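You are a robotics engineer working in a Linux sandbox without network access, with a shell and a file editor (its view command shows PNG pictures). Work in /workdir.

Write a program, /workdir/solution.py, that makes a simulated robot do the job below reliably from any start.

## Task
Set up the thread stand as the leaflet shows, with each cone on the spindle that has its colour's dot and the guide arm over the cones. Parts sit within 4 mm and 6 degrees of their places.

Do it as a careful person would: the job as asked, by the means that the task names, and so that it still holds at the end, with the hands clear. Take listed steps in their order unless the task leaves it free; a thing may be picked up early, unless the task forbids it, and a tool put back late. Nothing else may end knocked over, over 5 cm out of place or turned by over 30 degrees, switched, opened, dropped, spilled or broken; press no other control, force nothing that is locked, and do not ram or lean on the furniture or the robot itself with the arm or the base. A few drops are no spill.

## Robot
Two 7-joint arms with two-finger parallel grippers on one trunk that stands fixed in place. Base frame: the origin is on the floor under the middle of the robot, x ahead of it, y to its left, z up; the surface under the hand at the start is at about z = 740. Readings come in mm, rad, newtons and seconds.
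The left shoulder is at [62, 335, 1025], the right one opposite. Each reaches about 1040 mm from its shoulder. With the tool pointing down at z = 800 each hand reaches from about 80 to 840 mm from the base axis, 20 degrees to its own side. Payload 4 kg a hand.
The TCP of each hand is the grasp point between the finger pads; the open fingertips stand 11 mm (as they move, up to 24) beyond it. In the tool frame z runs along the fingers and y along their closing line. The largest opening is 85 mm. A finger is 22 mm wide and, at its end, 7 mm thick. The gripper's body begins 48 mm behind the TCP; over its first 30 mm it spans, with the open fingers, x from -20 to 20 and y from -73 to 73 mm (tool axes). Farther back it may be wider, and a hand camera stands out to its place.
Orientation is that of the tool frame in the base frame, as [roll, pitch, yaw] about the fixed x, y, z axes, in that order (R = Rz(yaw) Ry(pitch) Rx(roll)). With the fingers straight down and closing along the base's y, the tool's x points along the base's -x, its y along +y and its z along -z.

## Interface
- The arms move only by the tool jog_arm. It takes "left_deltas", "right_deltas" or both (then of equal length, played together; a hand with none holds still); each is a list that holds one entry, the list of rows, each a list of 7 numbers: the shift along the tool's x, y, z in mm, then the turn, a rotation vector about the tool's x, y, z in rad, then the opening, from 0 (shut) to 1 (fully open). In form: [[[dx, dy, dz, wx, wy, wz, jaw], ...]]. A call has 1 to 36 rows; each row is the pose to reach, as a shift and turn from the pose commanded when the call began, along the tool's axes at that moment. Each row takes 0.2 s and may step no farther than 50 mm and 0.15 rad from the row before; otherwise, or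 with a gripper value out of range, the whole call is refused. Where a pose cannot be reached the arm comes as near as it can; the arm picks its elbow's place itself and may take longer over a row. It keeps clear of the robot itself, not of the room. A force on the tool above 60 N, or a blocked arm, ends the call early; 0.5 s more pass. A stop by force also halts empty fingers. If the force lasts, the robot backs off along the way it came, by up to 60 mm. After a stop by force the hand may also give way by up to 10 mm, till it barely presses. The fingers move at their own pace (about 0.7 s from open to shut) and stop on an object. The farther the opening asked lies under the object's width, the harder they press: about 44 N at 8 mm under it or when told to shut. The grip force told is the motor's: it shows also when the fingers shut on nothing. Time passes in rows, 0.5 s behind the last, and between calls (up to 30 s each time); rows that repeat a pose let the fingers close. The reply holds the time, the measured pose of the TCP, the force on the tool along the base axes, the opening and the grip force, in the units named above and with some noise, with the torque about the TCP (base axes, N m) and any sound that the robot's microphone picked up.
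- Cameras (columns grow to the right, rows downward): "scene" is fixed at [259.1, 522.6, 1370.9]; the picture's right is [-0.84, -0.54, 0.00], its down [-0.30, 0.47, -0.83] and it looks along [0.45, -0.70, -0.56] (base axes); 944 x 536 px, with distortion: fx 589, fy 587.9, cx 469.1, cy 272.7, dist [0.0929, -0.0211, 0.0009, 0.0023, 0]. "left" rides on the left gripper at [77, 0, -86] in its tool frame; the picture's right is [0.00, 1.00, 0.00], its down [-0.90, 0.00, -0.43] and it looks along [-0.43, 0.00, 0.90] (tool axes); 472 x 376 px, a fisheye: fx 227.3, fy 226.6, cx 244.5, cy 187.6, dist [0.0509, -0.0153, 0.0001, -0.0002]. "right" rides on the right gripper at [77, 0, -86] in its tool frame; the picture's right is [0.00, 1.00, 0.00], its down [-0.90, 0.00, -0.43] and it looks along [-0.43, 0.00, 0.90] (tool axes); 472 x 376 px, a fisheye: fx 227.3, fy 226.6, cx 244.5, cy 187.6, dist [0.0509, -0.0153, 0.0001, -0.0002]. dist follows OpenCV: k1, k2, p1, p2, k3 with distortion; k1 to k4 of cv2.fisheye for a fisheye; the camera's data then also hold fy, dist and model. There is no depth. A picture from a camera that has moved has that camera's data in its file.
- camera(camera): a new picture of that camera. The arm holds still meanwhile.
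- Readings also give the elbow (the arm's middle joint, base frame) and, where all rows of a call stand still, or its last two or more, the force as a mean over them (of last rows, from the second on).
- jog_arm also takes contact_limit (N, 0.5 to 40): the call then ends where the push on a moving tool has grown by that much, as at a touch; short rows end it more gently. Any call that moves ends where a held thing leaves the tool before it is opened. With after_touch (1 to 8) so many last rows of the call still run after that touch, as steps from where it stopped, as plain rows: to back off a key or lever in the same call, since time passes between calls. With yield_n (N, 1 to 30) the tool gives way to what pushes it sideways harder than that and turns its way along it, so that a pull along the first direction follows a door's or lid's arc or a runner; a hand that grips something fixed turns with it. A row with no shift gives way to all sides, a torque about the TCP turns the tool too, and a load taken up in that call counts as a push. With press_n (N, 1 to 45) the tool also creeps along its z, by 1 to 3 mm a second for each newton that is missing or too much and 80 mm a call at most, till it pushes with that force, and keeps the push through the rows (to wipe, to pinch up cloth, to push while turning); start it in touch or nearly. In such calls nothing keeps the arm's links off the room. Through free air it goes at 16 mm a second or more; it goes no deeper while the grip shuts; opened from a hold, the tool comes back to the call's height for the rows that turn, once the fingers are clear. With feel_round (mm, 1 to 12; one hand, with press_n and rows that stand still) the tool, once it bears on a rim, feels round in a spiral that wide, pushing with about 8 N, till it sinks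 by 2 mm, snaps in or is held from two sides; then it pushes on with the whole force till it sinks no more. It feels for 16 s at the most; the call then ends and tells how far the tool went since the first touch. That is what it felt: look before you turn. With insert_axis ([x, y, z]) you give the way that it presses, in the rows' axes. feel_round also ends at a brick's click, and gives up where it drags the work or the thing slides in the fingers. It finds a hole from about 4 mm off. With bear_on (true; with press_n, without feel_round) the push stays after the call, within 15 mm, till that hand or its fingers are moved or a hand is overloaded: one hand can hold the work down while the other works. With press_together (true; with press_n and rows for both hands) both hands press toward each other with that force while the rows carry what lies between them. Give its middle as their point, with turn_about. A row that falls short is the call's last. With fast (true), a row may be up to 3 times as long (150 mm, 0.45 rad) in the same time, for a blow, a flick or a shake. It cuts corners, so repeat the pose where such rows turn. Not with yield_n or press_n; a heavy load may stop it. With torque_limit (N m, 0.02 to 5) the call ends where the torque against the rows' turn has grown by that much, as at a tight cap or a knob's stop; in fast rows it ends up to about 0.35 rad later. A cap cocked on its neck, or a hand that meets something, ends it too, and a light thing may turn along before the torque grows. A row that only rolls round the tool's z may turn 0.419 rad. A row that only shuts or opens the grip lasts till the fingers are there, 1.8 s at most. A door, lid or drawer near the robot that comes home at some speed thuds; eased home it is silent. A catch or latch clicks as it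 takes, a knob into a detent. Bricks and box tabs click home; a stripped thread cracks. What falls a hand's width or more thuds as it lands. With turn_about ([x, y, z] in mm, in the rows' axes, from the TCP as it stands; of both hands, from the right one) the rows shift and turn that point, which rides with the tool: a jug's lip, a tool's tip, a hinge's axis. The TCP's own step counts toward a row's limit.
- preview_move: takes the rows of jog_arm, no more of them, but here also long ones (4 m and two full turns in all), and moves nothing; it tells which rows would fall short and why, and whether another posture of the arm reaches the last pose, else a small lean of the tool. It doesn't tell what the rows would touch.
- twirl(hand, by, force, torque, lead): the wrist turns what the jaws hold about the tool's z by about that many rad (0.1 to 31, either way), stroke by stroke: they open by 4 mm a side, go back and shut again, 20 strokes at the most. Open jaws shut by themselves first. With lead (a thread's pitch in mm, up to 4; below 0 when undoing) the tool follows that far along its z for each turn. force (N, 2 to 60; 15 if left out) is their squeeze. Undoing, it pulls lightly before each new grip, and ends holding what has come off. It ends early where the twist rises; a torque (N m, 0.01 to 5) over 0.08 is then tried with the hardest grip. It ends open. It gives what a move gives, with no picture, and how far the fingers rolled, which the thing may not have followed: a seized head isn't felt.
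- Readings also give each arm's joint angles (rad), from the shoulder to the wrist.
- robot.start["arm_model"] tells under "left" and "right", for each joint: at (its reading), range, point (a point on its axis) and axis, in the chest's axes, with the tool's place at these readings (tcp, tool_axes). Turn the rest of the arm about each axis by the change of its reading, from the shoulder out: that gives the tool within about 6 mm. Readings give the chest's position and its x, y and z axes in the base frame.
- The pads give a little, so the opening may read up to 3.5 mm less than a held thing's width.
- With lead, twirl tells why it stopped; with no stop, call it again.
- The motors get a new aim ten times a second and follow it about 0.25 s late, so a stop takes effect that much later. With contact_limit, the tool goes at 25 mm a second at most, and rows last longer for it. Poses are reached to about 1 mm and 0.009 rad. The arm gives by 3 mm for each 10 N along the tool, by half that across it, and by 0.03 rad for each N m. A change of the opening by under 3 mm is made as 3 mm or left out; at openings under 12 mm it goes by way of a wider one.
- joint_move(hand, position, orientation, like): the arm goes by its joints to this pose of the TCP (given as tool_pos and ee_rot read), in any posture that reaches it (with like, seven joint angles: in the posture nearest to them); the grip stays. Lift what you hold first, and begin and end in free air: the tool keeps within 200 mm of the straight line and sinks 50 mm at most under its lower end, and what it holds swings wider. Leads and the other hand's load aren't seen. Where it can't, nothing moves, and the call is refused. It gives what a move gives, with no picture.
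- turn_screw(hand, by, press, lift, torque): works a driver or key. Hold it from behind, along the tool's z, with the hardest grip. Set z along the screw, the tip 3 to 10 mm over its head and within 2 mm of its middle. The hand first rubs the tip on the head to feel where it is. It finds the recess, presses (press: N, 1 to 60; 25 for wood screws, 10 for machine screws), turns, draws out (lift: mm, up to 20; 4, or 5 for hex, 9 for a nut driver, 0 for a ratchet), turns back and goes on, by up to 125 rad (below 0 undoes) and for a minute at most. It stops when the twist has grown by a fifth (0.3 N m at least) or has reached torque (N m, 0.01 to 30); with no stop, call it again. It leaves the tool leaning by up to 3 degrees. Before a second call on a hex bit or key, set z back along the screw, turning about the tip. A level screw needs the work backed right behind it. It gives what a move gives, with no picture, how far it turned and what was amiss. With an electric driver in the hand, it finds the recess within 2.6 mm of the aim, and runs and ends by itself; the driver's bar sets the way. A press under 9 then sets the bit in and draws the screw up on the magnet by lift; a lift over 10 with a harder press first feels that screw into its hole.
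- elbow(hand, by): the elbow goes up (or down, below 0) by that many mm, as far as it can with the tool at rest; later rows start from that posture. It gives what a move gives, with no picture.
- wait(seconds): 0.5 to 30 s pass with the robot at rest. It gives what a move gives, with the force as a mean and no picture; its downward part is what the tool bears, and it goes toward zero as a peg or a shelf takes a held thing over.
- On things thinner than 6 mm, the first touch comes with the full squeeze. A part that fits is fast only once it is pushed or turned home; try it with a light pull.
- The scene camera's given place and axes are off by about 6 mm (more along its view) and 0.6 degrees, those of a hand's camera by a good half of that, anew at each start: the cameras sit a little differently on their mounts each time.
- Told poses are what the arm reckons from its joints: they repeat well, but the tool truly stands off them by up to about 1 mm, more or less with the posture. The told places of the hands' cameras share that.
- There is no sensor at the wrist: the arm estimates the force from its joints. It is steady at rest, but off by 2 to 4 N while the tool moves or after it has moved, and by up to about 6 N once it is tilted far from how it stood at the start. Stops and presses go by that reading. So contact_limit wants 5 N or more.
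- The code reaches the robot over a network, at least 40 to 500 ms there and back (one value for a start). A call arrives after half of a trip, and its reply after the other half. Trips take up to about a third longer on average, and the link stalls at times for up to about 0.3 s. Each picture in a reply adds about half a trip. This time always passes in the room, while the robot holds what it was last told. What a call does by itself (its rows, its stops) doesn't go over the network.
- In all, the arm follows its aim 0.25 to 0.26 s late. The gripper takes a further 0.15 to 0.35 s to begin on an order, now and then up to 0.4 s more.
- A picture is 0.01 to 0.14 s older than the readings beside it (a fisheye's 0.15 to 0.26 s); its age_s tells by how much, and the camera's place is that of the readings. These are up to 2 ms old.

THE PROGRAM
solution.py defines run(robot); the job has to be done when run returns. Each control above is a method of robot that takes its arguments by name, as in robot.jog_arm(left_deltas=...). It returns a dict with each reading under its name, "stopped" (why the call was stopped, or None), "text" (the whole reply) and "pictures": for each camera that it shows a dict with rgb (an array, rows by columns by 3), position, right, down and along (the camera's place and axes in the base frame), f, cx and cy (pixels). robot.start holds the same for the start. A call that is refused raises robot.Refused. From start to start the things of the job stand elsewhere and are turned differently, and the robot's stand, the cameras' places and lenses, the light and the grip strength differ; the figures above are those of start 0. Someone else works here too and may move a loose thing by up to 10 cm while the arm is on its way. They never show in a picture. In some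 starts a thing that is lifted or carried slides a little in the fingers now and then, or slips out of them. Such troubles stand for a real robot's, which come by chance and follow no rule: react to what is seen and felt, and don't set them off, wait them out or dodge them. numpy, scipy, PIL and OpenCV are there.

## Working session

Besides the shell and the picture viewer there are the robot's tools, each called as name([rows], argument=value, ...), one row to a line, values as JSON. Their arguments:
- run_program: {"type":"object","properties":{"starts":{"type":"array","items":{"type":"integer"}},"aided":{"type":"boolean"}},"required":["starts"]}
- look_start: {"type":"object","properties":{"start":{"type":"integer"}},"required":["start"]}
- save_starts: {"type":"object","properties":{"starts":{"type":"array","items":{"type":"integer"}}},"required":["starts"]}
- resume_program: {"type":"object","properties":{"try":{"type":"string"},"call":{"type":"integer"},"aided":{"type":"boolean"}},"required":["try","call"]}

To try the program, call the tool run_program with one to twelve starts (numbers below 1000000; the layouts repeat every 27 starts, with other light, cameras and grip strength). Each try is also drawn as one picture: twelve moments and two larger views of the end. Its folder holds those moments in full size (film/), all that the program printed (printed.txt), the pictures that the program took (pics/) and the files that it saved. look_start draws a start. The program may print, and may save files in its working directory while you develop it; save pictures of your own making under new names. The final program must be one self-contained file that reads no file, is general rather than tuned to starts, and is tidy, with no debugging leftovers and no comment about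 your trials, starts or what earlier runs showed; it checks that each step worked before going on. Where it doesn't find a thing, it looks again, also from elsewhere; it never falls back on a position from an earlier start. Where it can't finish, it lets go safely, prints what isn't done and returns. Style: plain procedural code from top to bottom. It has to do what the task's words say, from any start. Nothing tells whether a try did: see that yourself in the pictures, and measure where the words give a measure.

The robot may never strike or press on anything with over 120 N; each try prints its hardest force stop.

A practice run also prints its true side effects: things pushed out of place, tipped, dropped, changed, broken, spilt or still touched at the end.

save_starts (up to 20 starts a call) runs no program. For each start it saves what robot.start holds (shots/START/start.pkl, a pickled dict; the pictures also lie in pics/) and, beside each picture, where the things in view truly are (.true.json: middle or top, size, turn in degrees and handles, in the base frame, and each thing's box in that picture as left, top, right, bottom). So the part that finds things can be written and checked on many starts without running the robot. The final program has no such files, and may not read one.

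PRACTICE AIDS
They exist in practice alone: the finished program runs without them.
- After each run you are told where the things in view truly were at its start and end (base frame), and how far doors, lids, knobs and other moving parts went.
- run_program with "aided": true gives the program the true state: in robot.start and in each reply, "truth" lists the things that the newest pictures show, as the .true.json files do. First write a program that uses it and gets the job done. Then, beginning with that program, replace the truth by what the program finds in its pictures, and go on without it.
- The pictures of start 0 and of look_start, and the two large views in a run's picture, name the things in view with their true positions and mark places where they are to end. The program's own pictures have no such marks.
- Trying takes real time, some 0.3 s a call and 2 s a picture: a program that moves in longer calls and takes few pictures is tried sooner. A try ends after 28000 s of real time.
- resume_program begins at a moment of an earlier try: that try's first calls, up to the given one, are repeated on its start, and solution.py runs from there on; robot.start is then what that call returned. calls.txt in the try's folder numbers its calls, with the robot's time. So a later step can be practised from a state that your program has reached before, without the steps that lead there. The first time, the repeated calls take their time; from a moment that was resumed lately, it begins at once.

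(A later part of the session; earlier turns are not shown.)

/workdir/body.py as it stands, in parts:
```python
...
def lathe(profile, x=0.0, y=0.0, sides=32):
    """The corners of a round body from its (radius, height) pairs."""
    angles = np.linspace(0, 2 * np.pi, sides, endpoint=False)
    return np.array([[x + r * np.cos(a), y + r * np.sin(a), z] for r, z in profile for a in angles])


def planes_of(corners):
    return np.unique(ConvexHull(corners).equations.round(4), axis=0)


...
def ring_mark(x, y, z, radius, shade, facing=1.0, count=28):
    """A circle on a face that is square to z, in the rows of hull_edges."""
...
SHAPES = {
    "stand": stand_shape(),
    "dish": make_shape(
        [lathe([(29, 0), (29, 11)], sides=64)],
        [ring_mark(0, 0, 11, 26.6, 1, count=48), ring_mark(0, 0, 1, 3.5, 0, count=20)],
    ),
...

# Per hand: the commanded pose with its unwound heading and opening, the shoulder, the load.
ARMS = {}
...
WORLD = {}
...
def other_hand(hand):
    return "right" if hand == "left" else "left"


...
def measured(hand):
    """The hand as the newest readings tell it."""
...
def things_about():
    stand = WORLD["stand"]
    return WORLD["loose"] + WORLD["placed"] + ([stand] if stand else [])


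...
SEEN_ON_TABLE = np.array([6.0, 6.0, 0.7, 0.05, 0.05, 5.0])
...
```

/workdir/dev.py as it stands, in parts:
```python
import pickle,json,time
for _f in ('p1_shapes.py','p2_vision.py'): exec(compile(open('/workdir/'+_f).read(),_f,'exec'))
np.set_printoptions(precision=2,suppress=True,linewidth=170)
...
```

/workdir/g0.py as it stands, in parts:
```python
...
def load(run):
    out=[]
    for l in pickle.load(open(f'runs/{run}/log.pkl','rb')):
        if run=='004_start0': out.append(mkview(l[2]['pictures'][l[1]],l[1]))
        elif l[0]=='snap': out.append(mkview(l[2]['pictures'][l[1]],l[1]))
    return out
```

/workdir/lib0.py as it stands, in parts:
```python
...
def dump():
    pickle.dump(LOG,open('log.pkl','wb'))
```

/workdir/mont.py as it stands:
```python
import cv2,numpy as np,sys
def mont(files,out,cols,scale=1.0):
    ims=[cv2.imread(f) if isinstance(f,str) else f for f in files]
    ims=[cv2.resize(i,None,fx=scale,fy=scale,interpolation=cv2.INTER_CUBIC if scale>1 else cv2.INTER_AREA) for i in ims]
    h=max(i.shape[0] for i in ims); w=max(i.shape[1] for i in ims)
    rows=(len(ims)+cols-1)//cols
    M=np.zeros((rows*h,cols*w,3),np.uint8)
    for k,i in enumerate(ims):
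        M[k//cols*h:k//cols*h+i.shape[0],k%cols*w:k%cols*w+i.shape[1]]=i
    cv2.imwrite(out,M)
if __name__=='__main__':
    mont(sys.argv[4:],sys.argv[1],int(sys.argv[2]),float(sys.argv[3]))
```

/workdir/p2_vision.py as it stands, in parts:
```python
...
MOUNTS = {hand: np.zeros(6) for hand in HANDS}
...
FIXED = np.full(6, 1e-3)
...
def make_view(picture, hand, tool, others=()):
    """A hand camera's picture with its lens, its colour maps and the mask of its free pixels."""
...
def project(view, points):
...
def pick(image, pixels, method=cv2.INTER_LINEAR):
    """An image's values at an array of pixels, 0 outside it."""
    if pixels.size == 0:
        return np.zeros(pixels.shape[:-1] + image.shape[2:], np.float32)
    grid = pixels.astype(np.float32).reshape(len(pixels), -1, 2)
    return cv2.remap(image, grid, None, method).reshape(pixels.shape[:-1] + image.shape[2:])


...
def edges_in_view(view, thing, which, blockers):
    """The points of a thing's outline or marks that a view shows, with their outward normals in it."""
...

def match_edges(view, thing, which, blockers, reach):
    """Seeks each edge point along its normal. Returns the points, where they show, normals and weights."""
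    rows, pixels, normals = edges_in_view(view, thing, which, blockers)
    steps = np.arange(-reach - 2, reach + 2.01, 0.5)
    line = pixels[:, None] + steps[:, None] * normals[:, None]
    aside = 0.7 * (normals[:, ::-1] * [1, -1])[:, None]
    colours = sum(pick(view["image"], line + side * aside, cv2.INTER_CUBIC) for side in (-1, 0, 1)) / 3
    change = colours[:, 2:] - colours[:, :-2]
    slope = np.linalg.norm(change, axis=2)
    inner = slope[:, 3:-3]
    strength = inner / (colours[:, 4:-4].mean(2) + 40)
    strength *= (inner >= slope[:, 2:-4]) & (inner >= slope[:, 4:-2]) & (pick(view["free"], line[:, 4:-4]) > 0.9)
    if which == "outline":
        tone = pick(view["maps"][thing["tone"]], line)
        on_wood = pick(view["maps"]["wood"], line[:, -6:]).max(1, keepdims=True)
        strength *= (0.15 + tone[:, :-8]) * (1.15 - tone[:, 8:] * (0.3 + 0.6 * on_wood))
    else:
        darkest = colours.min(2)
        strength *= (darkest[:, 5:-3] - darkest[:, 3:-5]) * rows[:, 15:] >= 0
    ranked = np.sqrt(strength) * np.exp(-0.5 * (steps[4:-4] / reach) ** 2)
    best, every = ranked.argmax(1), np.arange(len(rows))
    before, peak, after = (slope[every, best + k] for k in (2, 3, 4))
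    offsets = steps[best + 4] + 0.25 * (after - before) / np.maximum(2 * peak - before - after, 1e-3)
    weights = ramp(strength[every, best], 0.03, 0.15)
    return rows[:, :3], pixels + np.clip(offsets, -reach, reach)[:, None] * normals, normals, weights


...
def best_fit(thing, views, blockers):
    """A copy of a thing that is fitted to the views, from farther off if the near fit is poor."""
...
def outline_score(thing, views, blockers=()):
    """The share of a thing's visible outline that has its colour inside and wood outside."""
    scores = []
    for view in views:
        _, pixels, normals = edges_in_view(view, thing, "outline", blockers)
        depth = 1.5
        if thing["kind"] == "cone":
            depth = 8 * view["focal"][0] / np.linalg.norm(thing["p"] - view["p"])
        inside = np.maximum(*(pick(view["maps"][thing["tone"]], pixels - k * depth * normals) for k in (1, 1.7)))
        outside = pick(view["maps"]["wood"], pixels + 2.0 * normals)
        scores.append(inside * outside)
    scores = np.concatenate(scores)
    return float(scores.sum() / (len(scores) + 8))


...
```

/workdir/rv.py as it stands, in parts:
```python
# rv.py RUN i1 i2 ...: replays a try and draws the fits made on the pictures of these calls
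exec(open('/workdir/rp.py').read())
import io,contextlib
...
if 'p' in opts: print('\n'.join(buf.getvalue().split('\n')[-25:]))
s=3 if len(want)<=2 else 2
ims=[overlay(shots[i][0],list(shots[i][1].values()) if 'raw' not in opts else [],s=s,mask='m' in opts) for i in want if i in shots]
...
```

View /workdir/v/a.png

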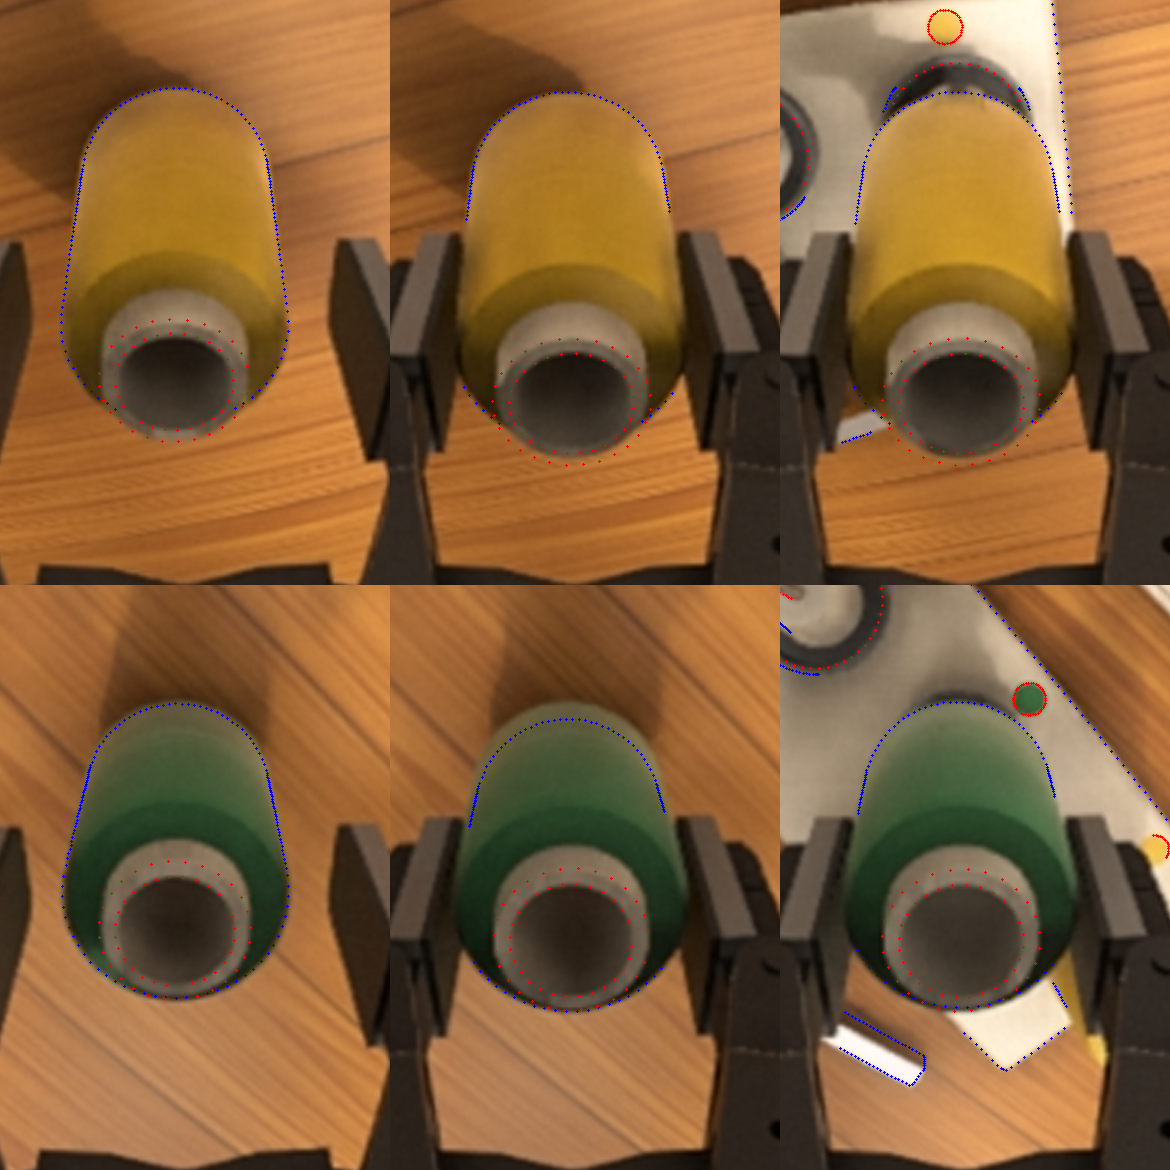

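```bash
cd /workdir; python3 - <<'EOF'
s=open('p2_vision.py').read()
s=s.replace('''        strength *= (0.15 + tone[:, :-8]) * (1.15''','''        inside = pick(view["maps"][thing["tone"]], line[:, 4:-4] - rim_depth(thing, view) * normals[:, None])
        strength *= (0.15 + np.maximum(tone[:, :-8], inside)) * (1.15''')
s=s.replace('''def match_edges(view''','''def rim_depth(thing, view):
    """How many pixels inside its outline a thing shows its colour: thread has a sheen at its rim."""
    return 8.0 * view["focal"][0] / np.linalg.norm(thing["p"] - view["p"]) if thing["kind"] == "cone" else 1.5


def match_edges(view''')
s=s.replace('''        depth = 1.5
        if thing["kind"] == "cone":
            depth = 8 * view["focal"][0] / np.linalg.norm(thing["p"] - view["p"])
''','''        depth = rim_depth(thing, view)
''')
open('p2_vision.py','w').write(s)
s=open('rv.py').read()
s=s.replace("s=3 if len(want)<=2","pickle.dump(shots,open('v/shots.pkl','wb'))\ns=3 if len(want)<=2")
open('rv.py','w').write(s)
EOF
python3 rv.py 009_start19 161 163 178 180 195 197; cat > t13.py <<'EOF'
exec(open('/workdir/rp.py').read())
shots=pickle.load(open('v/shots.pkl','rb'))
D=[]
for i,(v,ts) in shots.items():
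    t=min([t for t in ts.values() if t['kind']=='cone'],key=lambda t:np.linalg.norm(project(v,t['p']+[0,0,70])-[245,240])); D.append((v,t)); print(i,t['p'],t['fit'])
def score(r,z):
    tot=[]
    for v,t in D:
        sh=dict(t['shape'],marks=ring_mark(0,0,z,r,0,count=60)); sh['planes']=[planes_of(lathe([(r-1,z),(min(r-1,10),110.1)]))]*2
        rows,px,n=edges_in_view(v,dict(t,shape=sh),'marks',[])
        a=pick(v['image'],px+.6*n,cv2.INTER_CUBIC);b=pick(v['image'],px-.6*n,cv2.INTER_CUBIC)
        tot.append((np.linalg.norm(a-b,axis=1)/(a.mean(1)+40)).mean())
    return np.mean(tot)
for name,rs,zs in (('in',np.arange(8,9.6,.2),np.arange(109,111.1,.5)),('out',np.arange(10,11.6,.2),np.arange(109,111.1,.5)),('junction',np.arange(11,13.5,.25),np.arange(97,105,.5)),('shoulder',np.arange(17.5,21,.25),np.arange(91,100,.5))):
    S=np.array([[score(r,z) for z in zs] for r in rs]); i,j=np.unravel_index(S.argmax(),S.shape); print(name,rs[i],zs[j],S.max(),np.median(S))
EOF
python3 t13.py
```

```text
diverged at 172: jog_arm logged, camera asked
161 [ 507.64 -236.24  740.55] 0.8097560975609757
163 [ 507.36 -236.34  740.84] 0.734375
in 8.2 110.5 0.49284548 0.3006932
out 10.599999999999998 110.5 0.255961 0.1984245
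junction 11.5 102.0 0.26486164 0.13597536
shoulder 18.5 97.0 0.15938579 0.0982601
```

```bash
cd /workdir; cat >> rp.py <<'EOF'
_logs={}
def logof(run):
    if run not in _logs: _logs[run]=pickle.load(open(f'runs/{run}/log.pkl','rb'))
    return _logs[run]
def restore(run):
    i,W,A,M,views=pickle.load(open(f'v/cache_{run}.pkl','rb')); WORLD.update(W); ARMS.update(A); MOUNTS.update(M)
    for t in things_about(): t['shape']=SHAPES[t['kind']]
    return views
def viewat(run,i):
    st,log=logof(run); h=log[i][1]['camera']
    WORLD['reply']=next((l[2] for l in log[:i][::-1] if isinstance(l[2],dict) and 'left_tool_pos' in l[2]),st)
    v=make_view(log[i][2]['pictures'][h],h,measured(h),[measured(other_hand(h))]); v['slack']=FIXED; return v
EOF
python3 - <<'EOF'
s=open('t13.py').read()
a=s.index('shots=');b=s.index('def score')
s=s[:a]+'''restore('009_start19'); D=[]
for i in (161,163,178,180,195,197):
    v=viewat('009_start19',i); t=min([t for t in WORLD['loose'] if t['kind']=='cone'],key=lambda t:np.linalg.norm(project(v,t['p']+[0,0,70])-[245,240]))
    t=best_fit(dict(t,slack=SEEN_ON_TABLE),[v],[]); D.append((v,t)); print(i,t['p'],t['fit'])
'''+s[b:]
open('t13.py','w').write(s)
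EOF
python3 t13.py
```

```text
161 [ 507.64 -236.24  740.55] 0.8097560975609757
163 [ 507.35 -236.33  740.84] 0.734375
178 [ 582.75 -341.22  740.23] 0.8731707317073171
180 [ 582.58 -341.28  740.27] 0.8177339901477833
195 [ 779.45 -418.84  740.93] 0.8872549019607843
197 [ 779.42 -419.03  741.14] 0.8557213930348259
in 8.2 110.5 0.52298 0.3249631
out 10.599999999999998 111.0 0.3555292 0.27899575
junction 11.5 101.5 0.3602201 0.19621024
shoulder 18.5 97.0 0.20348942 0.12105419
```

```bash
cd /workdir; python3 - <<'EOF'
import pickle,glob,numpy as np
from scipy.spatial.transform import Rotation
np.set_printoptions(precision=0,suppress=True,linewidth=170)
C=np.array([pickle.load(open(f'shots/{s}/start.pkl','rb'))['pictures']['scene']['position'] for s in range(40)])
print(C.min(0),C.max(0)); print(C[:12].tolist())
def seg(a,b,c):
    t=np.clip((c-a)@(b-a)/((b-a)@(b-a)),0,1); return np.linalg.norm(a+t*(b-a)-c)
for f in sorted(glob.glob('runs/00[689]*/log.pkl')):
    st,log=pickle.load(open(f,'rb')); c=np.array(st['pictures']['scene']['position']); best=(1e9,)
    for i,(n,k,r) in enumerate([(0,0,st)]+log):
        if isinstance(r,dict) and 'left_elbow' in r:
            e=np.array(r['left_elbow']); R=Rotation.from_euler('xyz',r['left_ee_rot']).as_matrix(); w=np.array(r['left_tool_pos'])-309.5*R[:,2]
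            d=min(seg(np.array([60,330,1025.]),e,c),seg(e,w,c)); 
            if d<best[0]: best=(d,i,e,w)
    print(f[5:17],c,round(best[0]),best[1:])
EOF
```

```text
[ -365. -1401.  1334.] [ 403. 1045. 2313.]
[[259.1, 522.6, 1370.9], [284.8, 693.3, 1355.9], [210.0, 179.3, 1843.0], [169.4, 703.4, 1511.8], [314.2, 782.7, 1557.6], [201.2, 852.1, 1909.0], [314.0, -799.7, 1531.1], [391.5, 648.2, 1538.0], [70.8, 685.5, 1469.5], [225.4, 686.0, 1502.1], [124.0, -1194.3, 1704.0], [275.8, -786.6, 1431.7]]
006_start0/l [ 259.  523. 1371.] 166 (5, array([ 160.,  328., 1434.]), array([ 452.,  400., 1340.]))
006_start11/ [ 276. -787. 1432.] 928 (1, array([ 372.,  106., 1198.]), array([ 516.,  349., 1339.]))
006_start17/ [ 138.  780. 1905.] 634 (36, array([ 154.,  356., 1434.]), array([ 450.,  399., 1340.]))
006_start19/ [ 126.  618. 2313.] 919 (5, array([ 154.,  346., 1435.]), array([ 448.,  400., 1340.]))
006_start2/l [ 210.  179. 1843.] 432 (0, array([ 167.,  301., 1431.]), array([ 440.,  446., 1374.]))
006_start20/ [ 170.  602. 1662.] 321 (38, array([ 151.,  378., 1433.]), array([ 450.,  400., 1339.]))
006_start22/ [ 206. -765. 1387.] 857 (15, array([ 196.,  296., 1422.]), array([ 398.,   69., 1339.]))
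006_start23/ [ 403.  784. 1395.] 384 (36, array([ 147.,  403., 1430.]), array([ 449.,  402., 1339.]))
006_start25/ [   35. -1401.  1788.] 1523 (24, array([ 305.,  105., 1282.]), array([ 552.,  -83., 1229.]))
006_start26/ [ 240. -934. 1483.] 863 (24, array([ 266.,   51., 1263.]), array([ 504., -152., 1229.]))
006_start4/l [ 314.  783. 1558.] 433 (36, array([ 151.,  369., 1434.]), array([ 449.,  400., 1340.]))
006_start8/l [  71.  686. 1470.] 361 (36, array([ 156.,  337., 1434.]), array([ 450.,  399., 1340.]))
008_start4/l [ 314.  783. 1558.] 394 (88, array([ 319.,  462., 1329.]), array([ 521.,  457., 1087.]))
009_start19/ [ 126.  618. 2313.] 917 (38, array([ 153.,  357., 1434.]), array([ 450.,  399., 1340.]))
009_start2/l [ 210.  179. 1843.] 425 (18, array([ 156.,  249., 1427.]), array([ 399.,   70., 1340.]))
009_start4/l [ 314.  783. 1558.] 433 (36, array([ 150.,  369., 1434.]), array([ 449.,  400., 1339.]))
```

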